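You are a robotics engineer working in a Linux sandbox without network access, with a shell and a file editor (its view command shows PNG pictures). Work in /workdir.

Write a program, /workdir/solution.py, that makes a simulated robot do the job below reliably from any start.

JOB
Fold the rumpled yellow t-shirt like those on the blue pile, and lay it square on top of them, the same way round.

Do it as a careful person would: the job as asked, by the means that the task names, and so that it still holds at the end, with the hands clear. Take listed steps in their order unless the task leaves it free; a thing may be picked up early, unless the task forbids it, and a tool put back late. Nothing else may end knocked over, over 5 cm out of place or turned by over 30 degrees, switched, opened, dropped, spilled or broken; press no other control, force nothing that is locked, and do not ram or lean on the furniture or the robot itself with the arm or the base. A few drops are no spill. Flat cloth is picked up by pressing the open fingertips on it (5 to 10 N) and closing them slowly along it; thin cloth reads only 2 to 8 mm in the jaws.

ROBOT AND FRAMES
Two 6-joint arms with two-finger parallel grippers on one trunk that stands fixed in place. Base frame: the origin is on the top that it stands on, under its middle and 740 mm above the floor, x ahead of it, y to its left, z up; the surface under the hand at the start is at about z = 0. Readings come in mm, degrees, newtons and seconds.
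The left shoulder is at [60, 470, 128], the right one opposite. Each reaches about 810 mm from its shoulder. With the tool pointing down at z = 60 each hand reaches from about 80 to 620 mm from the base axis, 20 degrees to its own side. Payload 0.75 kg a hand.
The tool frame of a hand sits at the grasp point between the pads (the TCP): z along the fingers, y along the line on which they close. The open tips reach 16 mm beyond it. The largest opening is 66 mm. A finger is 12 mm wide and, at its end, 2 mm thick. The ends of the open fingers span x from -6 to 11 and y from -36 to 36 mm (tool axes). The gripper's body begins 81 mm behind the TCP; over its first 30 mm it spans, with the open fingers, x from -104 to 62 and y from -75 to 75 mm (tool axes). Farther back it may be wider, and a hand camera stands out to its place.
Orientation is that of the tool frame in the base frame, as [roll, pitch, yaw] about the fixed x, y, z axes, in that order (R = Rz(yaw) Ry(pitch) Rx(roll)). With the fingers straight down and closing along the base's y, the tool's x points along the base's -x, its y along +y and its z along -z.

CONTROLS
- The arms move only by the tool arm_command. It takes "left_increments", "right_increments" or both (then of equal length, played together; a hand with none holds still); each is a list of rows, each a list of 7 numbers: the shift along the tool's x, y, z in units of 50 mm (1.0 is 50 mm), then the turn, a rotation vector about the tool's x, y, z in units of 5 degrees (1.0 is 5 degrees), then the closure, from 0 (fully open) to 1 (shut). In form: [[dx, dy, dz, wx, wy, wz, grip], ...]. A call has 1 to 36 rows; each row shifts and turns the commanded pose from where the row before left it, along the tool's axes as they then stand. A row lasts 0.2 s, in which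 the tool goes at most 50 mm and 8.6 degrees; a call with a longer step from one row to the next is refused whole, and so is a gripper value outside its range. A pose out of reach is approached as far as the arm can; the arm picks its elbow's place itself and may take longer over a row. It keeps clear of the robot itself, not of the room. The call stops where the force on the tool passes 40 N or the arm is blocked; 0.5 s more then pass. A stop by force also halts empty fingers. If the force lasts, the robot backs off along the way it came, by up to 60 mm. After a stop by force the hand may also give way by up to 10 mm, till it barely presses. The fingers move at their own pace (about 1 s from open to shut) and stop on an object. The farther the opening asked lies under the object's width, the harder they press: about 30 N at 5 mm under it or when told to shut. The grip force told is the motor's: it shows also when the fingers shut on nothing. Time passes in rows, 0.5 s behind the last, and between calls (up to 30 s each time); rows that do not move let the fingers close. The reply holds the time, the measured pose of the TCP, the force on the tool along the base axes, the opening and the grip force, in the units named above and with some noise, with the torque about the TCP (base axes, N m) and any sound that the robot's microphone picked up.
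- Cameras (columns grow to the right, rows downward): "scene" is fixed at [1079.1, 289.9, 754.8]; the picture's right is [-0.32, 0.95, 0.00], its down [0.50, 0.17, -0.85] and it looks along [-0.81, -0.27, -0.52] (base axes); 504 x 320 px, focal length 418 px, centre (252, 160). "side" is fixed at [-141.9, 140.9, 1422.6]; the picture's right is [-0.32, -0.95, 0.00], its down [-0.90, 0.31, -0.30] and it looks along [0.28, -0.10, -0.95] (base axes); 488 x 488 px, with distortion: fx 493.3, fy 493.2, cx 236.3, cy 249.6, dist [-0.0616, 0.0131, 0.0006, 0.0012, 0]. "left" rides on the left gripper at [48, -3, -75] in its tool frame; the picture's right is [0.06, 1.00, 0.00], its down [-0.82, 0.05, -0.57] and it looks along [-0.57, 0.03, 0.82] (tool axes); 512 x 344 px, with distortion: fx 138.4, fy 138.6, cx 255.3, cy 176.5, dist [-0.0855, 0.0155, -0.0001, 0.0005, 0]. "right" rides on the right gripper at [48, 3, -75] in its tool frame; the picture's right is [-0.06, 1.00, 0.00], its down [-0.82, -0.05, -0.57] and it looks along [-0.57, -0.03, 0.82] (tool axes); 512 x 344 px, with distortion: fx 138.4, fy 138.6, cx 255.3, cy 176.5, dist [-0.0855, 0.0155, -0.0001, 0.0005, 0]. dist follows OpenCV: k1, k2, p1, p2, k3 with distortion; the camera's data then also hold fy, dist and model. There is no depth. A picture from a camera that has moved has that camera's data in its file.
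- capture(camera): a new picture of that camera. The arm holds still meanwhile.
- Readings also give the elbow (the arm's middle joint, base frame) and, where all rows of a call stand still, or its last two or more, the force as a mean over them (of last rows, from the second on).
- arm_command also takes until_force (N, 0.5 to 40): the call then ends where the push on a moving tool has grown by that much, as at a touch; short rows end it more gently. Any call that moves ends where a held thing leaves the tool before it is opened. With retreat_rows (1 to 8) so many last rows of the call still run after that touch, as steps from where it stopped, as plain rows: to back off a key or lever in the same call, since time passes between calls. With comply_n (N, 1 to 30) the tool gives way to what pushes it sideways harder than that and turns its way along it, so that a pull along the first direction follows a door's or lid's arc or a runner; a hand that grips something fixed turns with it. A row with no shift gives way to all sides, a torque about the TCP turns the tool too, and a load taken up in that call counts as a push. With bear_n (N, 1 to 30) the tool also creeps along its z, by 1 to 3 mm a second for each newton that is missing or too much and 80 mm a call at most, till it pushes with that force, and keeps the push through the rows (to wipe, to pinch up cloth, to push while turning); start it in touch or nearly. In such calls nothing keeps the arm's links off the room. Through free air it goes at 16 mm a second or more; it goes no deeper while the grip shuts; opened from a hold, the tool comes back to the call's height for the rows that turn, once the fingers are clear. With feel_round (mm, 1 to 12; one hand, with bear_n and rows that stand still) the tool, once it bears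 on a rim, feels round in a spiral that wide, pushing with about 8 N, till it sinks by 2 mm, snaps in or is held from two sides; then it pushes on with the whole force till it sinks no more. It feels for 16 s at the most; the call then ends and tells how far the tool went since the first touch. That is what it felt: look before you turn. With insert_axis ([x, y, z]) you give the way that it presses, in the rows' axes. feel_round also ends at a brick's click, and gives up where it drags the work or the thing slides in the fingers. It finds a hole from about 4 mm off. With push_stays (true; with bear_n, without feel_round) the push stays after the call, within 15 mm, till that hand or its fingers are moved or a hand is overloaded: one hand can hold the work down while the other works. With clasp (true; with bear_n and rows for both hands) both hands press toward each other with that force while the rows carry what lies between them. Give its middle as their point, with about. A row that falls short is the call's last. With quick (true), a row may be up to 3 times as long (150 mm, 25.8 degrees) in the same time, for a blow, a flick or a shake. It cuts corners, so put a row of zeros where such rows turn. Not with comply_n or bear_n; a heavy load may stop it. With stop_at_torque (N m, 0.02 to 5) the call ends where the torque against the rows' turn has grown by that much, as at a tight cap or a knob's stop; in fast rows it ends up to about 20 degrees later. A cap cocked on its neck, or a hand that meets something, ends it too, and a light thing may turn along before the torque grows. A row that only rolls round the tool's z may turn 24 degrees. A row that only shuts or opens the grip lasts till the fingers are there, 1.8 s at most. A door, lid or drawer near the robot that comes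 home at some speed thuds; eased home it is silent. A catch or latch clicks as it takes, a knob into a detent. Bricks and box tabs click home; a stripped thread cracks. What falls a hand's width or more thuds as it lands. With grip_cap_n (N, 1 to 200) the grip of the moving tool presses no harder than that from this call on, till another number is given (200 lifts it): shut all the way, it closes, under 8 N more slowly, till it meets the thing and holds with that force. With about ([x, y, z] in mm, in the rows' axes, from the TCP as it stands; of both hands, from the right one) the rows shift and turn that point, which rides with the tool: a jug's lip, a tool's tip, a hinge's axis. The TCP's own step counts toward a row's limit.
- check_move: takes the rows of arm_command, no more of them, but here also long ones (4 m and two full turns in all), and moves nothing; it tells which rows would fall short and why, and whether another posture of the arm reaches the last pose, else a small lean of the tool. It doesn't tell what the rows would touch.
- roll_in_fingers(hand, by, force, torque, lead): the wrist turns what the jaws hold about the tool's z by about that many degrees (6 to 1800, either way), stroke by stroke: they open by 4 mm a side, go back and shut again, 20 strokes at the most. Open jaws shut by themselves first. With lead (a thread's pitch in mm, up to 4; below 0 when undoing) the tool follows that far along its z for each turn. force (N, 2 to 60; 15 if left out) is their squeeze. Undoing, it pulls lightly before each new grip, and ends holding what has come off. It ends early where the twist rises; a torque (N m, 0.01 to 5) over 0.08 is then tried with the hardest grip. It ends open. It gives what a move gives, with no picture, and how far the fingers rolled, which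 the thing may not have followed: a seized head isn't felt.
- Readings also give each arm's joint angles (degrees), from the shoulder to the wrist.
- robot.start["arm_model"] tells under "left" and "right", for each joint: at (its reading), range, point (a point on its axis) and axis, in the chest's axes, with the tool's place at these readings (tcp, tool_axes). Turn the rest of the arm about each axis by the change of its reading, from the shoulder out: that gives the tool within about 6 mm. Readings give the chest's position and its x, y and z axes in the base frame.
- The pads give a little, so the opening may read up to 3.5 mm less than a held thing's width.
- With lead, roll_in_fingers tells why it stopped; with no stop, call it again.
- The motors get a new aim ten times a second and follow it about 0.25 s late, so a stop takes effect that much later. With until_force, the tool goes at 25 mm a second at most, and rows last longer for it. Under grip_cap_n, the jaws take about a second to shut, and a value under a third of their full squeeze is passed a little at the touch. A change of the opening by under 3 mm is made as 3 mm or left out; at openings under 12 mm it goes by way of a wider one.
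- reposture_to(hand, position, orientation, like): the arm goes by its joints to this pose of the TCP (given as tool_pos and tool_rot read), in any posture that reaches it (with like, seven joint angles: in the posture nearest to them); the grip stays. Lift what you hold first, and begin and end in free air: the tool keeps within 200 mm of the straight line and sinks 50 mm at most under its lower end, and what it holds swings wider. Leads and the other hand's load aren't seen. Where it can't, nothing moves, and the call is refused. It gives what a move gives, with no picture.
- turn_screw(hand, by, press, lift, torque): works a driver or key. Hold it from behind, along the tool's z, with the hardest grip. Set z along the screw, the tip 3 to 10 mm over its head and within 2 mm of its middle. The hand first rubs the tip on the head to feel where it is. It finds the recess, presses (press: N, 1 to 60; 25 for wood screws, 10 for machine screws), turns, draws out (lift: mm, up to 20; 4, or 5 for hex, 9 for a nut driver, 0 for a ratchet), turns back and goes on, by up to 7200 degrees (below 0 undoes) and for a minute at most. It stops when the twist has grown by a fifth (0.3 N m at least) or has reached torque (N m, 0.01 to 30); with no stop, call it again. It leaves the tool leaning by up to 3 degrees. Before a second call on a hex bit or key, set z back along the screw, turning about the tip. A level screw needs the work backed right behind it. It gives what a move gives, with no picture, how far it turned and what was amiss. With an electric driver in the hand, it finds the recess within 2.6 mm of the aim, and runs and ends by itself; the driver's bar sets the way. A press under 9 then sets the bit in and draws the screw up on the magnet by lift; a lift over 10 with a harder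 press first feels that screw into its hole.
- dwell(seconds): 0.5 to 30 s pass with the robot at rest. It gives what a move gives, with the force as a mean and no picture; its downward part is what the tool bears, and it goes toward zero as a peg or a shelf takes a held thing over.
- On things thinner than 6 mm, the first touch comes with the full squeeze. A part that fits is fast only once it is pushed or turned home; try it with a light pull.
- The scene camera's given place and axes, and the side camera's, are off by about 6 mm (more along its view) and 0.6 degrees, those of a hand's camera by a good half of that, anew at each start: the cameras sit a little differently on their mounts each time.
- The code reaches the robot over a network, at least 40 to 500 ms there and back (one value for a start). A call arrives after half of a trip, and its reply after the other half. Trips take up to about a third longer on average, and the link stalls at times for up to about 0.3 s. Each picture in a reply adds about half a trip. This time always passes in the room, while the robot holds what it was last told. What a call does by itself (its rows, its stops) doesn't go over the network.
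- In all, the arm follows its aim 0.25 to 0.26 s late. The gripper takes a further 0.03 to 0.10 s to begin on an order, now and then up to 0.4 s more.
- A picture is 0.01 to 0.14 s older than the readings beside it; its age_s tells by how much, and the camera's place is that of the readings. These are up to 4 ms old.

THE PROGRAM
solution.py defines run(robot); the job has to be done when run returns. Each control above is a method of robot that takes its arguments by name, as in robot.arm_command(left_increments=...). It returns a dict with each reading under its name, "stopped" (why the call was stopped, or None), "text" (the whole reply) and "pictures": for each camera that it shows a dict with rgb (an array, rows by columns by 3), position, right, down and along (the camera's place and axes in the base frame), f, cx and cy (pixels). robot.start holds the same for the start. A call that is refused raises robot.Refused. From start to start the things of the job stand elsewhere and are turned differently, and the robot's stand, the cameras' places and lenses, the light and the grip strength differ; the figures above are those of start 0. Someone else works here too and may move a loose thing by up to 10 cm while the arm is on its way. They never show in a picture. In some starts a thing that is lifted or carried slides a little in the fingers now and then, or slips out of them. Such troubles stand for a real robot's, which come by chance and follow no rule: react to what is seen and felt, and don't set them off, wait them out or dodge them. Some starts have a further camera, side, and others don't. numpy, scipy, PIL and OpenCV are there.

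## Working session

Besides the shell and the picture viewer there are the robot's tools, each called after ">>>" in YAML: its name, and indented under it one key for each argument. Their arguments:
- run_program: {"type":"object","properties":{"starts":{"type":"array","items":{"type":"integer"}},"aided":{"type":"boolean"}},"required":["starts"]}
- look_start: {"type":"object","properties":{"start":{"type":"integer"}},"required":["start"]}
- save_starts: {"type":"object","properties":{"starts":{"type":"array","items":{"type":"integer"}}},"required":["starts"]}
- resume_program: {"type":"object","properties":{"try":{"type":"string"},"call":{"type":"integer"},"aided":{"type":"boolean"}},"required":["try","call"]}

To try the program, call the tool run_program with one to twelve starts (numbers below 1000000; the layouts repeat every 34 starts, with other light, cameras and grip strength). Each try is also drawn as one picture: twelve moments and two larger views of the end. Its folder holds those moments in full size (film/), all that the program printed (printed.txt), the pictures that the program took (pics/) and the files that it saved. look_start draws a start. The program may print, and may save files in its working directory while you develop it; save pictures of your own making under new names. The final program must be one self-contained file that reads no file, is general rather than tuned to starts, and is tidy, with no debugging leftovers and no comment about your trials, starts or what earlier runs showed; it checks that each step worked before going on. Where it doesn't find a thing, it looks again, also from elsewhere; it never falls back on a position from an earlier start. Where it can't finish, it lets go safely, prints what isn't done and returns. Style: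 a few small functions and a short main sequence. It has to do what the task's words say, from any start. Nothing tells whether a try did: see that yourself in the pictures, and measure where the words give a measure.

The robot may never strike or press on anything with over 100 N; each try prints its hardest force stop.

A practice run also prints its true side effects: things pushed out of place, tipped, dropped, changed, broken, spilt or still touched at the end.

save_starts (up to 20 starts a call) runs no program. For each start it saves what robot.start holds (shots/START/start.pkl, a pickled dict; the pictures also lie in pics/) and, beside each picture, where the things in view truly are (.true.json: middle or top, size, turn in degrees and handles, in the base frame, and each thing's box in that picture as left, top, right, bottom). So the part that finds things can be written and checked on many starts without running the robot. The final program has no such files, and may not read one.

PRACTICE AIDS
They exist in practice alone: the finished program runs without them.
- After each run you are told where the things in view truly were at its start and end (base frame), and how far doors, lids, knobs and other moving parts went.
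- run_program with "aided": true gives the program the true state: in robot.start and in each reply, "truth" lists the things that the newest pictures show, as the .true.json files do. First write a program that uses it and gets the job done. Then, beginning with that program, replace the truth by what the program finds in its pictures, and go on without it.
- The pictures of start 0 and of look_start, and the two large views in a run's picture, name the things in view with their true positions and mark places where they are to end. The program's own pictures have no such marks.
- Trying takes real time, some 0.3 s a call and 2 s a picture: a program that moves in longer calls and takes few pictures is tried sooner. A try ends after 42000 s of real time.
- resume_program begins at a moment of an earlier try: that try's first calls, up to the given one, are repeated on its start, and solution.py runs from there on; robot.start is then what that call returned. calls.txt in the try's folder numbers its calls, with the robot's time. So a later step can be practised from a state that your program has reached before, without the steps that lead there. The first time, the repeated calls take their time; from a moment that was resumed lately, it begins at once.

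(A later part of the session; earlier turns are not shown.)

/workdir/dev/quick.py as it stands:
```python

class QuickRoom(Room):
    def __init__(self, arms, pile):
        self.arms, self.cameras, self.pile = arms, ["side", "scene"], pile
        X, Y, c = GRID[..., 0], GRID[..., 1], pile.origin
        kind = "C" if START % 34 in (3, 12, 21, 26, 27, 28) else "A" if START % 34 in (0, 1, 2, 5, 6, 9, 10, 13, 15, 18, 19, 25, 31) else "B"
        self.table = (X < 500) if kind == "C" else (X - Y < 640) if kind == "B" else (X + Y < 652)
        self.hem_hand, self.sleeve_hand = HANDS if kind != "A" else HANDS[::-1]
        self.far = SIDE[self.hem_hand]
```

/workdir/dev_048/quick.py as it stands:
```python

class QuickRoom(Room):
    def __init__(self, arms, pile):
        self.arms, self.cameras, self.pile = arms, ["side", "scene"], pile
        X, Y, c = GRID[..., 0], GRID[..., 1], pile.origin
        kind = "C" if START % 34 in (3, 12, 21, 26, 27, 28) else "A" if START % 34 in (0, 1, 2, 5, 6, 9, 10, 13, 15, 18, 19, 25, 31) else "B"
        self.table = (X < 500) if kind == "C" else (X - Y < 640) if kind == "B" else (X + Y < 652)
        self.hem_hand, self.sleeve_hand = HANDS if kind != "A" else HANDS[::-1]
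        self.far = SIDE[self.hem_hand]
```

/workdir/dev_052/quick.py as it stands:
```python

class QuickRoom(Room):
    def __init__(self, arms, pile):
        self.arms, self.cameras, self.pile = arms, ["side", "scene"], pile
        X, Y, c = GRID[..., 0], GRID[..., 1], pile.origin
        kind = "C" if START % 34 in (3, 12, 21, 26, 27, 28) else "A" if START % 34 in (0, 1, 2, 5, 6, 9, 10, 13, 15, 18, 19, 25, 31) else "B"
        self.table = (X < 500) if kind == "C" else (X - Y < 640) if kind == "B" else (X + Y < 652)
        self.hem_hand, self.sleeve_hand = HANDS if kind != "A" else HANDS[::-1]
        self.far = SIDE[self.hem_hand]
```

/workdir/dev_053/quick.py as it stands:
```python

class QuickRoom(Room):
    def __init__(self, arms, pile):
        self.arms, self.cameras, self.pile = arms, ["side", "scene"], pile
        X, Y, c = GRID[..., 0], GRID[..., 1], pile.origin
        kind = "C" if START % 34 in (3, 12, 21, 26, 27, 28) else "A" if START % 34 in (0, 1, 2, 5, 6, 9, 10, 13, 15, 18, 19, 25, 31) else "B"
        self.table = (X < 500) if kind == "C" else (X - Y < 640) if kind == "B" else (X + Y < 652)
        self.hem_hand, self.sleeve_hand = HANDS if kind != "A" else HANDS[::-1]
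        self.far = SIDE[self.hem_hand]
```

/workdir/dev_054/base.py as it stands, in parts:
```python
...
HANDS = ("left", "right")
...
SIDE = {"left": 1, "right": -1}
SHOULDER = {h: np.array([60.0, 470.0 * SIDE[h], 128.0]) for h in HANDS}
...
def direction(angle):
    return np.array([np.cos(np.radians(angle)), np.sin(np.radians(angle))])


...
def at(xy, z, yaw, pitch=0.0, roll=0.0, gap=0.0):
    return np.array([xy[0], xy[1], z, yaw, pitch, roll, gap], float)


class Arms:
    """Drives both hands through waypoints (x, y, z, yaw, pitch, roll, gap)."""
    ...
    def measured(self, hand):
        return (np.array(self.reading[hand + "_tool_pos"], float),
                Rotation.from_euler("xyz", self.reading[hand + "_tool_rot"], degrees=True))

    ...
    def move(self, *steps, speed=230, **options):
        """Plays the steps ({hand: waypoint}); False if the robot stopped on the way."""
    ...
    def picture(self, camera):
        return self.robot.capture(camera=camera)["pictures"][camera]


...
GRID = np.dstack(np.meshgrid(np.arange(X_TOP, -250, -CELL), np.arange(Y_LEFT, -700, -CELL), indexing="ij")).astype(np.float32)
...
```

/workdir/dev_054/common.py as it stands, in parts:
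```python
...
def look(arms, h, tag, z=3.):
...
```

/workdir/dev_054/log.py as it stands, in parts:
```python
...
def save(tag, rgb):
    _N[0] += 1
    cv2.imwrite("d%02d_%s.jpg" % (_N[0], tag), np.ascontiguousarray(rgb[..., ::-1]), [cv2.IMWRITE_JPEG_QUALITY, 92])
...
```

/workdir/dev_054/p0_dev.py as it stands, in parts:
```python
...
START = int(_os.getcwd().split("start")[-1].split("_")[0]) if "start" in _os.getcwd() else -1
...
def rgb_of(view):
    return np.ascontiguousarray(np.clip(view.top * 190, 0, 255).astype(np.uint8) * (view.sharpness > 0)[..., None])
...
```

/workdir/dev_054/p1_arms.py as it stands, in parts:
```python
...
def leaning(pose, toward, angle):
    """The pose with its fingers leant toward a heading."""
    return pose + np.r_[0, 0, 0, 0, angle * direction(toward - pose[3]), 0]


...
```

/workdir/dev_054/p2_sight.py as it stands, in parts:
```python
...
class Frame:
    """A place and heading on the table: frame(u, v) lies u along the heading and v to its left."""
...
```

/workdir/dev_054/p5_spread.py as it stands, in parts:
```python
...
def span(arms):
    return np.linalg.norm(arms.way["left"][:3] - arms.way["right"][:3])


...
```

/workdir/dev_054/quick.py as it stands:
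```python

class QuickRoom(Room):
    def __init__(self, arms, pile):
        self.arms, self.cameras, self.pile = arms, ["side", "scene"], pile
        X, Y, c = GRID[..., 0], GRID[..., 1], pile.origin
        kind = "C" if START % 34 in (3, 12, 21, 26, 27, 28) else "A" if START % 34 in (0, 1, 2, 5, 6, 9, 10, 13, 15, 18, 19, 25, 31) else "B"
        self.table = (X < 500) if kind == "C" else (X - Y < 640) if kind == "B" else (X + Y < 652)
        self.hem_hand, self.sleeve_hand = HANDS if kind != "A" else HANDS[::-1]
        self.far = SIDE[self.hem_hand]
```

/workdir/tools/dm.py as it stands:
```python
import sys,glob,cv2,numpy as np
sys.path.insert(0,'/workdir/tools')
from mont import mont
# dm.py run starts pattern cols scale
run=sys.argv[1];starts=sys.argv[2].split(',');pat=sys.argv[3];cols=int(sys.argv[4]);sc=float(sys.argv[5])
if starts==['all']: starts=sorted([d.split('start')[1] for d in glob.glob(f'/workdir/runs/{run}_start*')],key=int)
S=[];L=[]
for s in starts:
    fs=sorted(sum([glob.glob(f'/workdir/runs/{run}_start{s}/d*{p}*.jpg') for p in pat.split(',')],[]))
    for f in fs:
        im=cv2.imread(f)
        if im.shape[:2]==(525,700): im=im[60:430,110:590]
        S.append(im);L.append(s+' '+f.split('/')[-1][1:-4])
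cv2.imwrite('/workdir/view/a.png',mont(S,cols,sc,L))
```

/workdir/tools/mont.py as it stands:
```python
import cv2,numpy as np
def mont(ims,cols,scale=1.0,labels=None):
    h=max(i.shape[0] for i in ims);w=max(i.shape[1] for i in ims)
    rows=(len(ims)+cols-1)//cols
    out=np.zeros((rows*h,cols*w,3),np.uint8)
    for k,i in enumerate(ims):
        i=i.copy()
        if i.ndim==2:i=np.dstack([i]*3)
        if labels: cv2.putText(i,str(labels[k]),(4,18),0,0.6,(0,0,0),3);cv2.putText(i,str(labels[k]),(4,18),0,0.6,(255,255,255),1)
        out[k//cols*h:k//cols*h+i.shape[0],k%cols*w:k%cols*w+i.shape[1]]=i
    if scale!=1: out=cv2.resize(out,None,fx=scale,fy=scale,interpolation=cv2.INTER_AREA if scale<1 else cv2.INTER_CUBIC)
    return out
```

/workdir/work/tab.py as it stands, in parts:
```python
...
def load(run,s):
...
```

View /workdir/view/a.png

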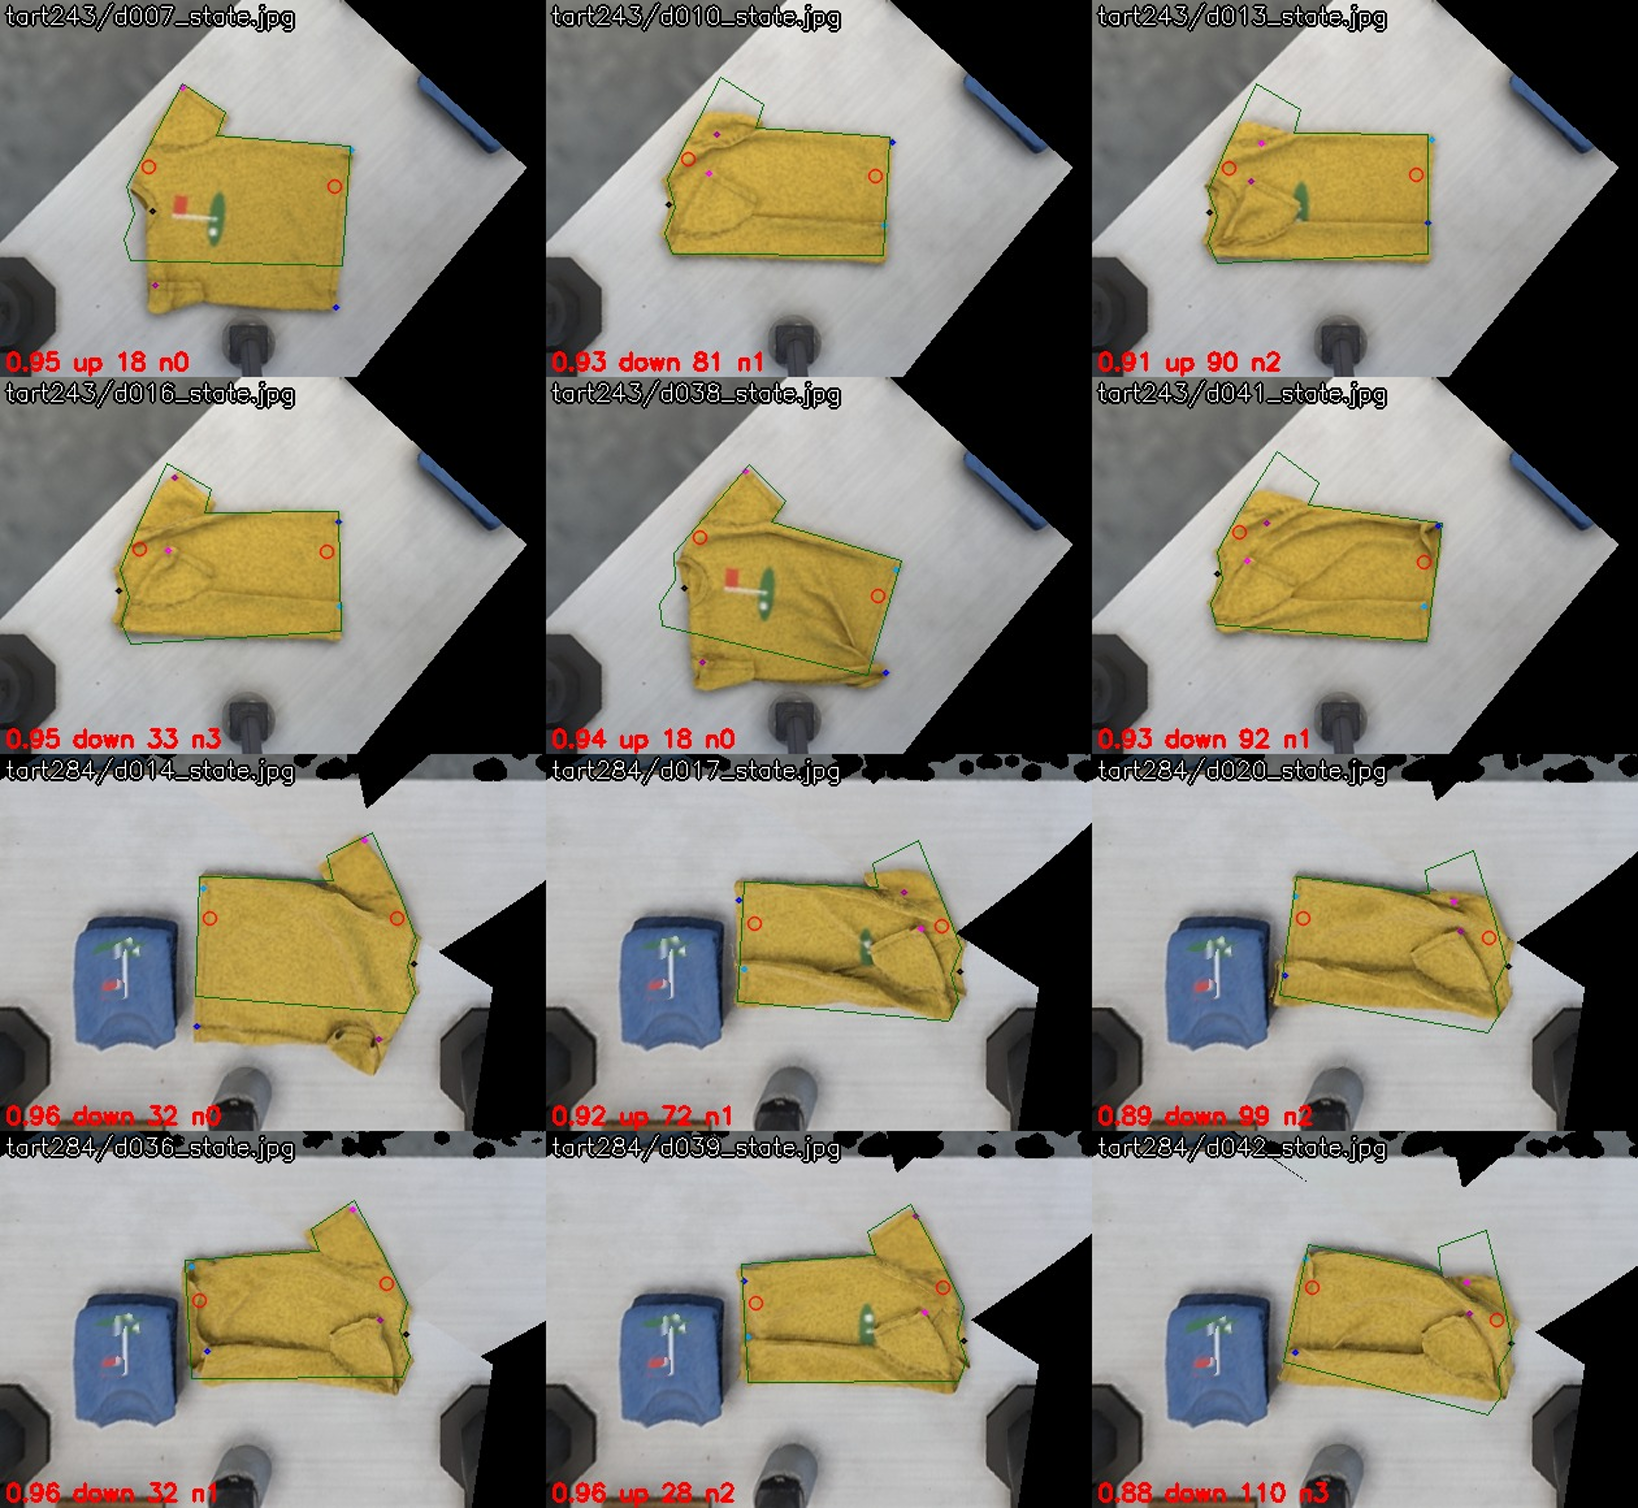

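```bash
cd /workdir && grep -n "plan\|pile" runs/054_start243/log.txt | head -8; awk '$0 ~ /15[0-9]\.|16[0-9]\./' runs/054_start243/calls.txt | cut -c1-110 | head; echo; grep -n "plan\|pile\|state 0" runs/054_start284/log.txt | head -12;  awk '/state 0.95.* down 6/{f=1} f{print; n++} n>13{exit}' runs/054_start284/log.txt | cut -c1-160 | grep "t="; cat tools/build.py
```

```text
12:[   50] pile [ 476. -443.] 45 [485.0, -441.0, 31.0] -44.0 [491.0, -447.0, -46.0]
13:[   50] plan [ 212.5 -175. ] 85 262
24:[  215] plan [237.5  62.5] -90 88
38:[ 1067] plan [262.5 -62.5] 90 199
51:[ 1593] plan [75.  62.5] 0 78
186:[ 4469] plan [262.5 -62.5] 90 199
199:[ 4889] plan [75.  62.5] 5 141
215:[ 5162] plan [237.5  62.5] -90 88
80 150.7 s arm_command
81 156.9 s arm_command
82 160.5 s arm_command
83 165.8 s arm_command
84 167.4 s arm_command

12:[   46] pile [218. 207.] 180 [219.0, 205.0, 31.0] 91.0 [220.0, 213.0, 89.0]
13:[   47] plan [237.5 100. ] -90 1142
23:[  328] plan [ 475.  -262.5] -90 1
56:[ 1263] plan [262.5  50. ] -90 718
69:[ 1969] plan [ 87.5 -87.5] 0 85
94:[ 2588] state 0.888 up 24+12 0 [223. 106.] -92.0
115:[ 2922] state 0.959 down 6+26 0 [258.  98.] -92.0
133:[ 3259] state 0.92 up 12+60 1 [248. 103.] -93.0
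151:[ 3555] state 0.891 down 4+95 2 [259. 105.] -98.0
169:[ 3840] state 0.933 up 4+31 3 [247. 117.] -96.0
188:[ 4164] state 0.886 down 11+92 4 [256.  99.] -98.0
199:[ 4241] plan [300.  -87.5] 60 4779
[ 2925] t=204.1 | l [336, 42, 126] e[2, 0, 2] w63.6 F[-5, 8, -1] | r [340, -277, 122] e[0, -4, 2] w63.9 F[1, 0, 2]  
[ 2933] t=207.2 | l [326, 62, 23] e[-2, 2, 3] w42.2 F[0, -1, 2] | r [335, -289, 21] e[2, -1, 3] w41.8 F[1, 0, 2]  
[ 3048] t=213.5 | l [330, 58, 21] e[2, -2, 0] w4.1 F[-2, 3, 8] | r [336, -286, 18] e[2, 2, 1] w5.1 F[0, 0, 9]  
[ 3115] t=216.7 | l [393, 86, 386] e[-3, -1, -9] w3.7 F[4, -6, 3] | r [414, -275, 425] e[0, 1, -1] w3.4 F[0, 0, -2]  
[ 3224] t=222.2 | l [176, 76, 29] e[-1, 1, -10] w3.7 F[1, -4, 0] | r [162, -280, 36] e[3, -1, -4] w3.4 F[0, 1, 2]  
import sys,glob
final='final' in sys.argv
extra=[a for a in sys.argv[1:] if a.endswith('.py')]
parts=sorted(glob.glob('/workdir/dev/p[1-9]_*.py'))
s=''.join(open(p).read() for p in parts)
if final: s=''.join(l for l in s.splitlines(True) if not l.rstrip().endswith('# dev'))
else: s=open('/workdir/dev/p0_dev.py').read()+s+''.join(open(e).read() for e in extra)
open('/workdir/solution.py','w').write(s);compile(s,'solution.py','exec');print(len(s.splitlines()),'lines')
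```

```bash
cd /workdir && cat > dev/e55.py <<'E'

def run(robot):
    V = _json.load(open("/workdir/work/v.json"))
    arms = Arms(robot)
    room, place = (QuickRoom(arms, Frame((476, -443), 45)), Frame((212.5, -175), 85)) if START == 243 else (QuickRoom(arms, Frame((218, 207), 180)), Frame((237.5, 100), -90))
    if START == 284: room.table = GRID[..., 0] < 600
    room.cover, room.skew = None, np.array([0.1, 0.1])
    for h in HANDS: arms.way[h][3:6] = [place.angle + 90 * (room.far - SIDE[h]), 0, 0]
    line = Frame(place(205, -78 * room.far), place.angle + 92 * room.far)
    width, lower = span(arms) + V.get("slack", 4), V.get("lower", 32) * room.far
    yaws = {h: line.angle - 90 * SIDE[h] for h in HANDS}
    drops = {h: max(lower * SIDE[h], 0) for h in HANDS}
    def poses(out, z, speed=240):
        ahead, down = direction(np.interp(z, (25, 250), (0, 90)))
        while True:
            step = {h: at(line(out + ahead * drops[h], SIDE[h] * width / 2), z - down * drops[h], yaws[h]) for h in HANDS}
            if out <= 0 or all(np.linalg.norm(step[h][:3] - SHOULDER[h]) < 745 for h in HANDS):
                return {**{h: leaning(step[h], line.angle, 25 * ahead) for h in HANDS}, "speed": speed}
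            out -= 10
    for k, call in enumerate(V["calls"]):
        arms.move(*(poses(*p) for p in call))
        if k in V.get("snaps", []) or k == len(V["calls"]) - 1:
            save("hang", cv2.resize(arms.picture("scene")["rgb"], None, fx=1.5, fy=1.5)); t = TRUTH["shirt"]
            h = room.sleeve_hand
            print(call[-1], (arms.measured(h)[0] + arms.measured(h)[1].apply([0, 0, 16])).round(), np.array(t["own_corners"]).astype(int).tolist(), t.get("lies_open"))
    save("land", rgb_of(look(arms, "side", 3))[60:350, 90:510])
E
echo '{"calls":[[[250,410]],[[470,400]],[[450,360]],[[430,325]],[[410,290]],[[360,200]],[[220,75],[0,25]]],"snaps":[0,1,2,3,4,5]}' > work/v.json; python tools/build.py dev/quick.py dev/e55.py
```

```text
1330 lines
```

>>> resume_program:
  try: "054_start243"
  call: 81
  aided: true

```text
start 243: the program ran to its end; ended at 175 s after 15 calls; force stops 0; side effects: sale tee is still touched; picture: runs/055_start243/film.png
truly, at the start (base frame, mm): yellow t-shirt middle [156.0, -196.0, 28.0], its own corners (two of the hem, then the upper outer ends) [[91.0, -207.0, 2.0], [154.0, -274.0, 2.0], [193.0, -285.0, 1.0], [81.0, -140.0, 1.0]], the middle of its top edge [255.0, -173.0, 2.0], 20% lying open; folded blue t-shirt middle [485.0, -441.0, 31.0], turned -44.0 degrees; folded blue t-shirt middle [491.0, -447.0, 10.0], turned -46.0 degrees
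truly, at the end (base frame, mm): yellow t-shirt middle [274.0, 48.0, 6.0], its own corners (two of the hem, then the upper outer ends) [[372.0, -185.0, 2.0], [219.0, -177.0, 21.0], [311.0, 163.0, 15.0], [487.0, 147.0, 6.0]], the middle of its top edge [253.0, 243.0, 2.0], 72% lying open; folded blue t-shirt middle [485.0, -441.0, 31.0], turned -44.0 degrees; folded blue t-shirt middle [491.0, -447.0, 10.0], turned -46.0 degrees
[250, 410] [423. 172. 396.] [[359, -194, 140], [406, -201, 317], [459, 124, 261], [371, 131, 75]] 0.17
[470, 400] [639. 149. 402.] [[574, -207, 130], [620, -225, 310], [681, 96, 273], [594, 119, 80]] 0.16
[450, 360] [620. 151. 361.] [[553, -207, 94], [598, -222, 273], [661, 102, 231], [569, 118, 40]] 0.17
[430, 325] [600. 155. 320.] [[536, -207, 55], [578, -221, 232], [640, 105, 188], [564, 118, -3]] 0.16
[410, 290] [580. 158. 290.] [[508, -200, 21], [554, -219, 196], [619, 110, 155], [568, 104, -33]] 0.16
[360, 200] [533. 163. 200.] [[515, -203, 2], [518, -218, 108], [571, 123, 59], [577, 62, -39]] 0.26
[0, 25] [175. 212.  21.] [[372, -185, 2], [219, -177, 21], [311, 163, 15], [487, 147, 6]] 0.72
```

```bash
cd /workdir && python tools/dm.py 055 243 hang,land 3 0.8
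```

```text
(no output)
```

View /workdir/view/a.png

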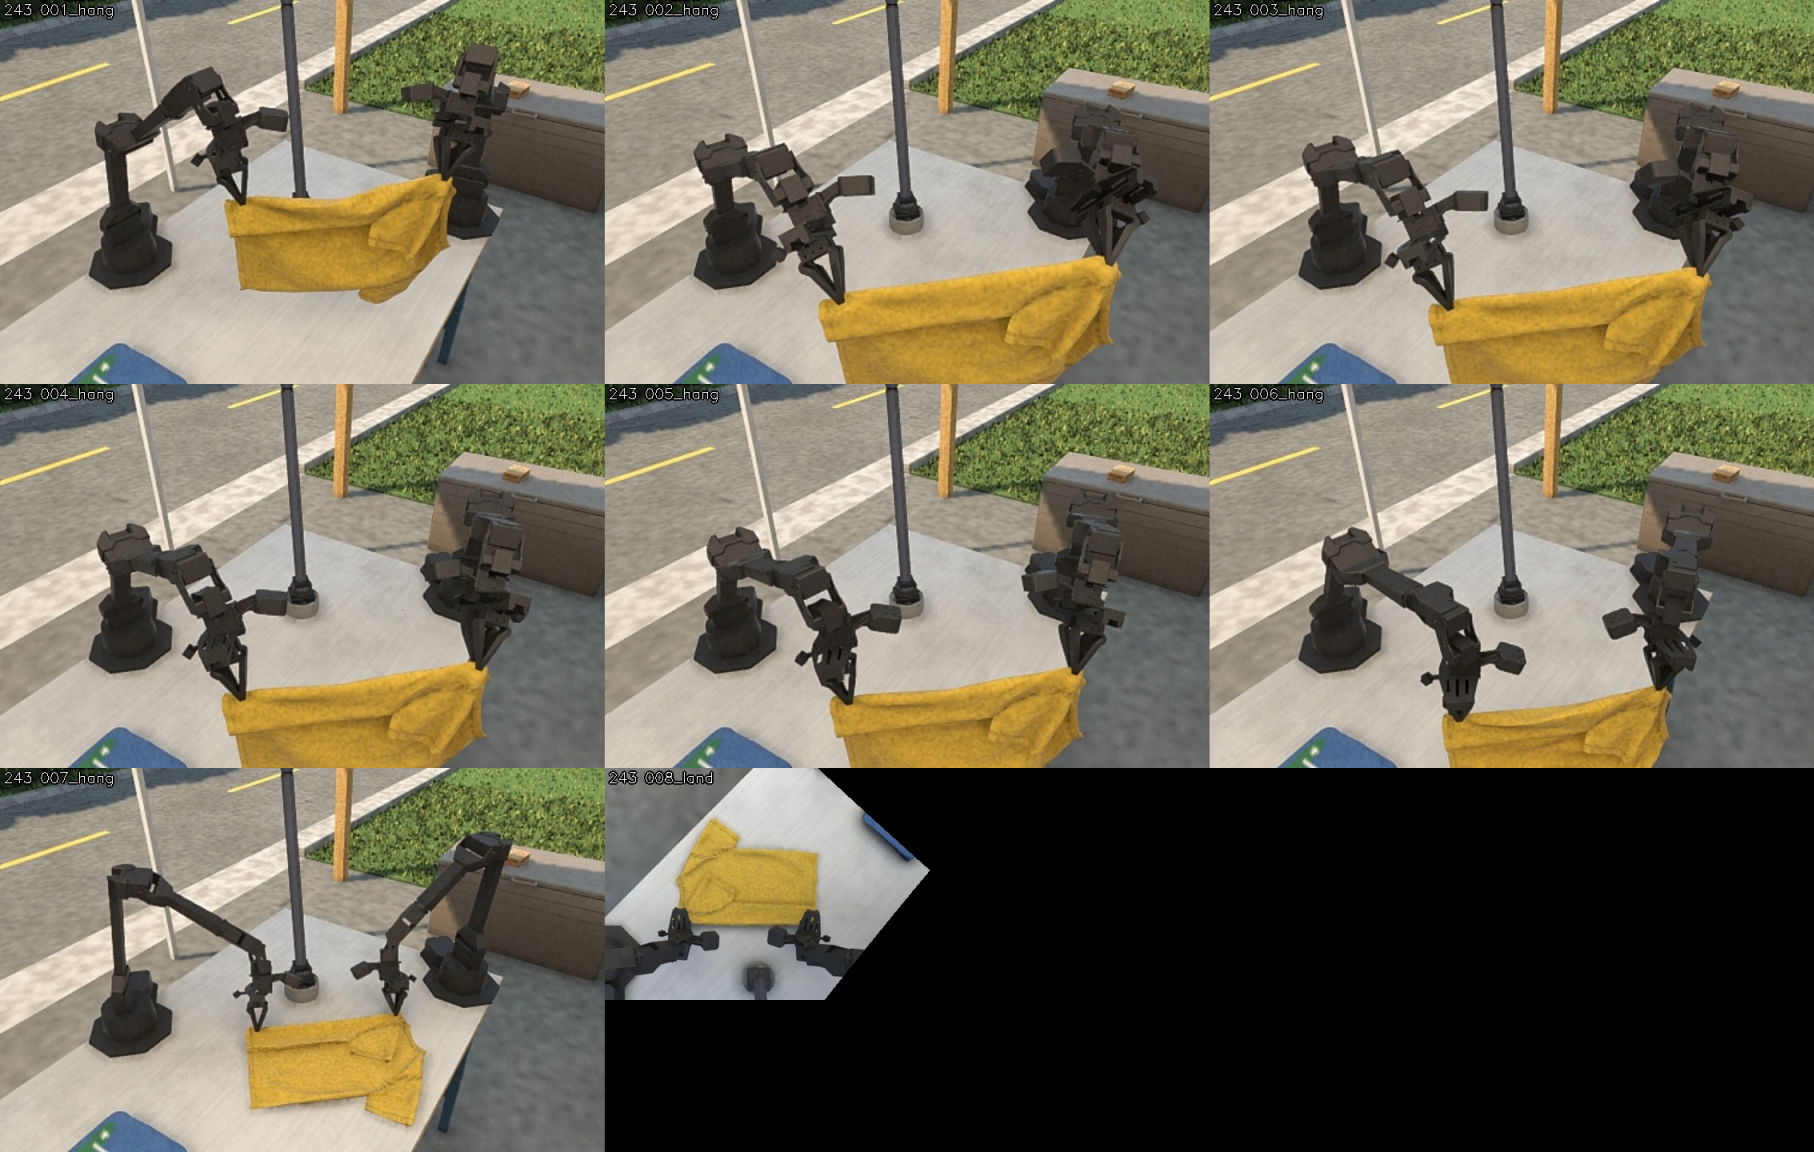

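```bash
cd /workdir && grep " 213.5 \| 213.4 " runs/054_start284/calls.txt; echo '{"calls":[[[250,400],[510,370]],[[400,325],[130,95],[0,25]]],"snaps":[]}' > work/v.json
```

```text
104 213.5 s arm_command
```

>>> resume_program:
  try: "054_start243"
  call: 81
  aided: true

```text
start 243: the program ran to its end; ended at 167 s after 4 calls; force stops 0; side effects: sale tee is still touched; picture: runs/056_start243/film.png
truly, at the start (base frame, mm): yellow t-shirt middle [156.0, -196.0, 28.0], its own corners (two of the hem, then the upper outer ends) [[91.0, -207.0, 2.0], [154.0, -274.0, 2.0], [193.0, -285.0, 1.0], [81.0, -140.0, 1.0]], the middle of its top edge [255.0, -173.0, 2.0], 20% lying open; folded blue t-shirt middle [485.0, -441.0, 31.0], turned -44.0 degrees; folded blue t-shirt middle [491.0, -447.0, 10.0], turned -46.0 degrees
truly, at the end (base frame, mm): yellow t-shirt middle [275.0, 44.0, 6.0], its own corners (two of the hem, then the upper outer ends) [[381.0, -189.0, 2.0], [223.0, -181.0, 18.0], [310.0, 162.0, 15.0], [484.0, 143.0, 6.0]], the middle of its top edge [252.0, 239.0, 2.0], 73% lying open; folded blue t-shirt middle [485.0, -441.0, 31.0], turned -44.0 degrees; folded blue t-shirt middle [491.0, -447.0, 10.0], turned -46.0 degrees
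[0, 25] [174. 208.  19.] [[381, -189, 2], [223, -181, 18], [310, 162, 15], [484, 143, 6]] 0.73
```

>>> resume_program:
  try: "054_start284"
  call: 104
  aided: true

```text
start 284: the program ran to its end; ended at 224 s after 4 calls; force stops 0; side effects: sale tee is still touched; picture: runs/057_start284/film.png
truly, at the start (base frame, mm): yellow t-shirt middle [222.0, -189.0, 28.0], its own corners (two of the hem, then the upper outer ends) [[282.0, -216.0, 2.0], [266.0, -126.0, 2.0], [240.0, -94.0, 1.0], [254.0, -277.0, 1.0]], the middle of its top edge [127.0, -155.0, 2.0], 20% lying open; folded blue t-shirt middle [219.0, 205.0, 31.0], turned 91.0 degrees; folded blue t-shirt middle [220.0, 213.0, 10.0], turned 89.0 degrees
truly, at the end (base frame, mm): yellow t-shirt middle [281.0, -129.0, 7.0], its own corners (two of the hem, then the upper outer ends) [[372.0, 99.0, 2.0], [236.0, 90.0, 7.0], [318.0, -253.0, 16.0], [476.0, -226.0, 5.0]], the middle of its top edge [234.0, -327.0, 2.0], 68% lying open; folded blue t-shirt middle [219.0, 205.0, 31.0], turned 91.0 degrees; folded blue t-shirt middle [220.0, 213.0, 10.0], turned 89.0 degrees; sale sign middle [-80.0, 250.0, 71.0], turned 90.0 degrees
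[0, 25] [ 171. -286.   20.] [[372, 99, 2], [236, 90, 7], [318, -253, 16], [476, -226, 5]] 0.68
```

```bash
cd /workdir; echo '{"calls":[[[250,410]],[[470,400],[360,200],[220,75],[0,25]]],"snaps":[]}' > work/v.json
```

```text
(no output)
```

>>> resume_program:
  try: "054_start284"
  call: 104
  aided: true

```text
start 284: the program ran to its end; ended at 224 s after 4 calls; force stops 0; side effects: sale tee is still touched; picture: runs/058_start284/film.png
truly, at the start (base frame, mm): yellow t-shirt middle [222.0, -189.0, 28.0], its own corners (two of the hem, then the upper outer ends) [[282.0, -216.0, 2.0], [266.0, -126.0, 2.0], [240.0, -94.0, 1.0], [254.0, -277.0, 1.0]], the middle of its top edge [127.0, -155.0, 2.0], 20% lying open; folded blue t-shirt middle [219.0, 205.0, 31.0], turned 91.0 degrees; folded blue t-shirt middle [220.0, 213.0, 10.0], turned 89.0 degrees
truly, at the end (base frame, mm): yellow t-shirt middle [274.0, -126.0, 7.0], its own corners (two of the hem, then the upper outer ends) [[368.0, 101.0, 2.0], [234.0, 94.0, 7.0], [312.0, -248.0, 17.0], [365.0, -231.0, 1.0]], the middle of its top edge [229.0, -324.0, 2.0], 65% lying open; folded blue t-shirt middle [219.0, 205.0, 31.0], turned 91.0 degrees; folded blue t-shirt middle [220.0, 213.0, 10.0], turned 89.0 degrees; sale sign middle [-80.0, 250.0, 71.0], turned 90.0 degrees
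[0, 25] [ 166. -283.   18.] [[368, 101, 2], [234, 94, 7], [312, -248, 17], [365, -231, 1]] 0.65
```

```bash
cd /workdir; echo '{"calls":[[[250,400]],[[510,370],[400,325],[130,95],[0,25]]],"snaps":[0]}' > work/v.json
```

```text
(no output)
```

>>> resume_program:
  try: "054_start284"
  call: 104
  aided: true

```text
start 284: the program ran to its end; ended at 224 s after 5 calls; force stops 0; side effects: sale tee is still touched; picture: runs/059_start284/film.png
truly, at the start (base frame, mm): yellow t-shirt middle [222.0, -189.0, 28.0], its own corners (two of the hem, then the upper outer ends) [[282.0, -216.0, 2.0], [266.0, -126.0, 2.0], [240.0, -94.0, 1.0], [254.0, -277.0, 1.0]], the middle of its top edge [127.0, -155.0, 2.0], 20% lying open; folded blue t-shirt middle [219.0, 205.0, 31.0], turned 91.0 degrees; folded blue t-shirt middle [220.0, 213.0, 10.0], turned 89.0 degrees
truly, at the end (base frame, mm): yellow t-shirt middle [276.0, -127.0, 7.0], its own corners (two of the hem, then the upper outer ends) [[369.0, 100.0, 2.0], [233.0, 92.0, 7.0], [310.0, -250.0, 17.0], [469.0, -224.0, 3.0]], the middle of its top edge [226.0, -324.0, 2.0], 67% lying open; folded blue t-shirt middle [219.0, 205.0, 31.0], turned 91.0 degrees; folded blue t-shirt middle [220.0, 213.0, 10.0], turned 89.0 degrees; sale sign middle [-80.0, 250.0, 71.0], turned 90.0 degrees
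[250, 400] [ 419. -269.  391.] [[415, 90, 161], [418, 92, 311], [465, -245, 249], [391, -230, 75]] 0.17
[0, 25] [ 164. -282.   19.] [[369, 100, 2], [233, 92, 7], [310, -250, 17], [469, -224, 3]] 0.67
```

```bash
cd /workdir && python - <<'E'
import sys,cv2,glob
sys.path.insert(0,'tools')
from mont import mont
fs=sorted(glob.glob('runs/05[5-9]_*/d*land.jpg'))
cv2.imwrite('view/a.png',mont([cv2.imread(f) for f in fs],3,1.4,[f[5:17] for f in fs]))
E
```

```text
(no output)
```

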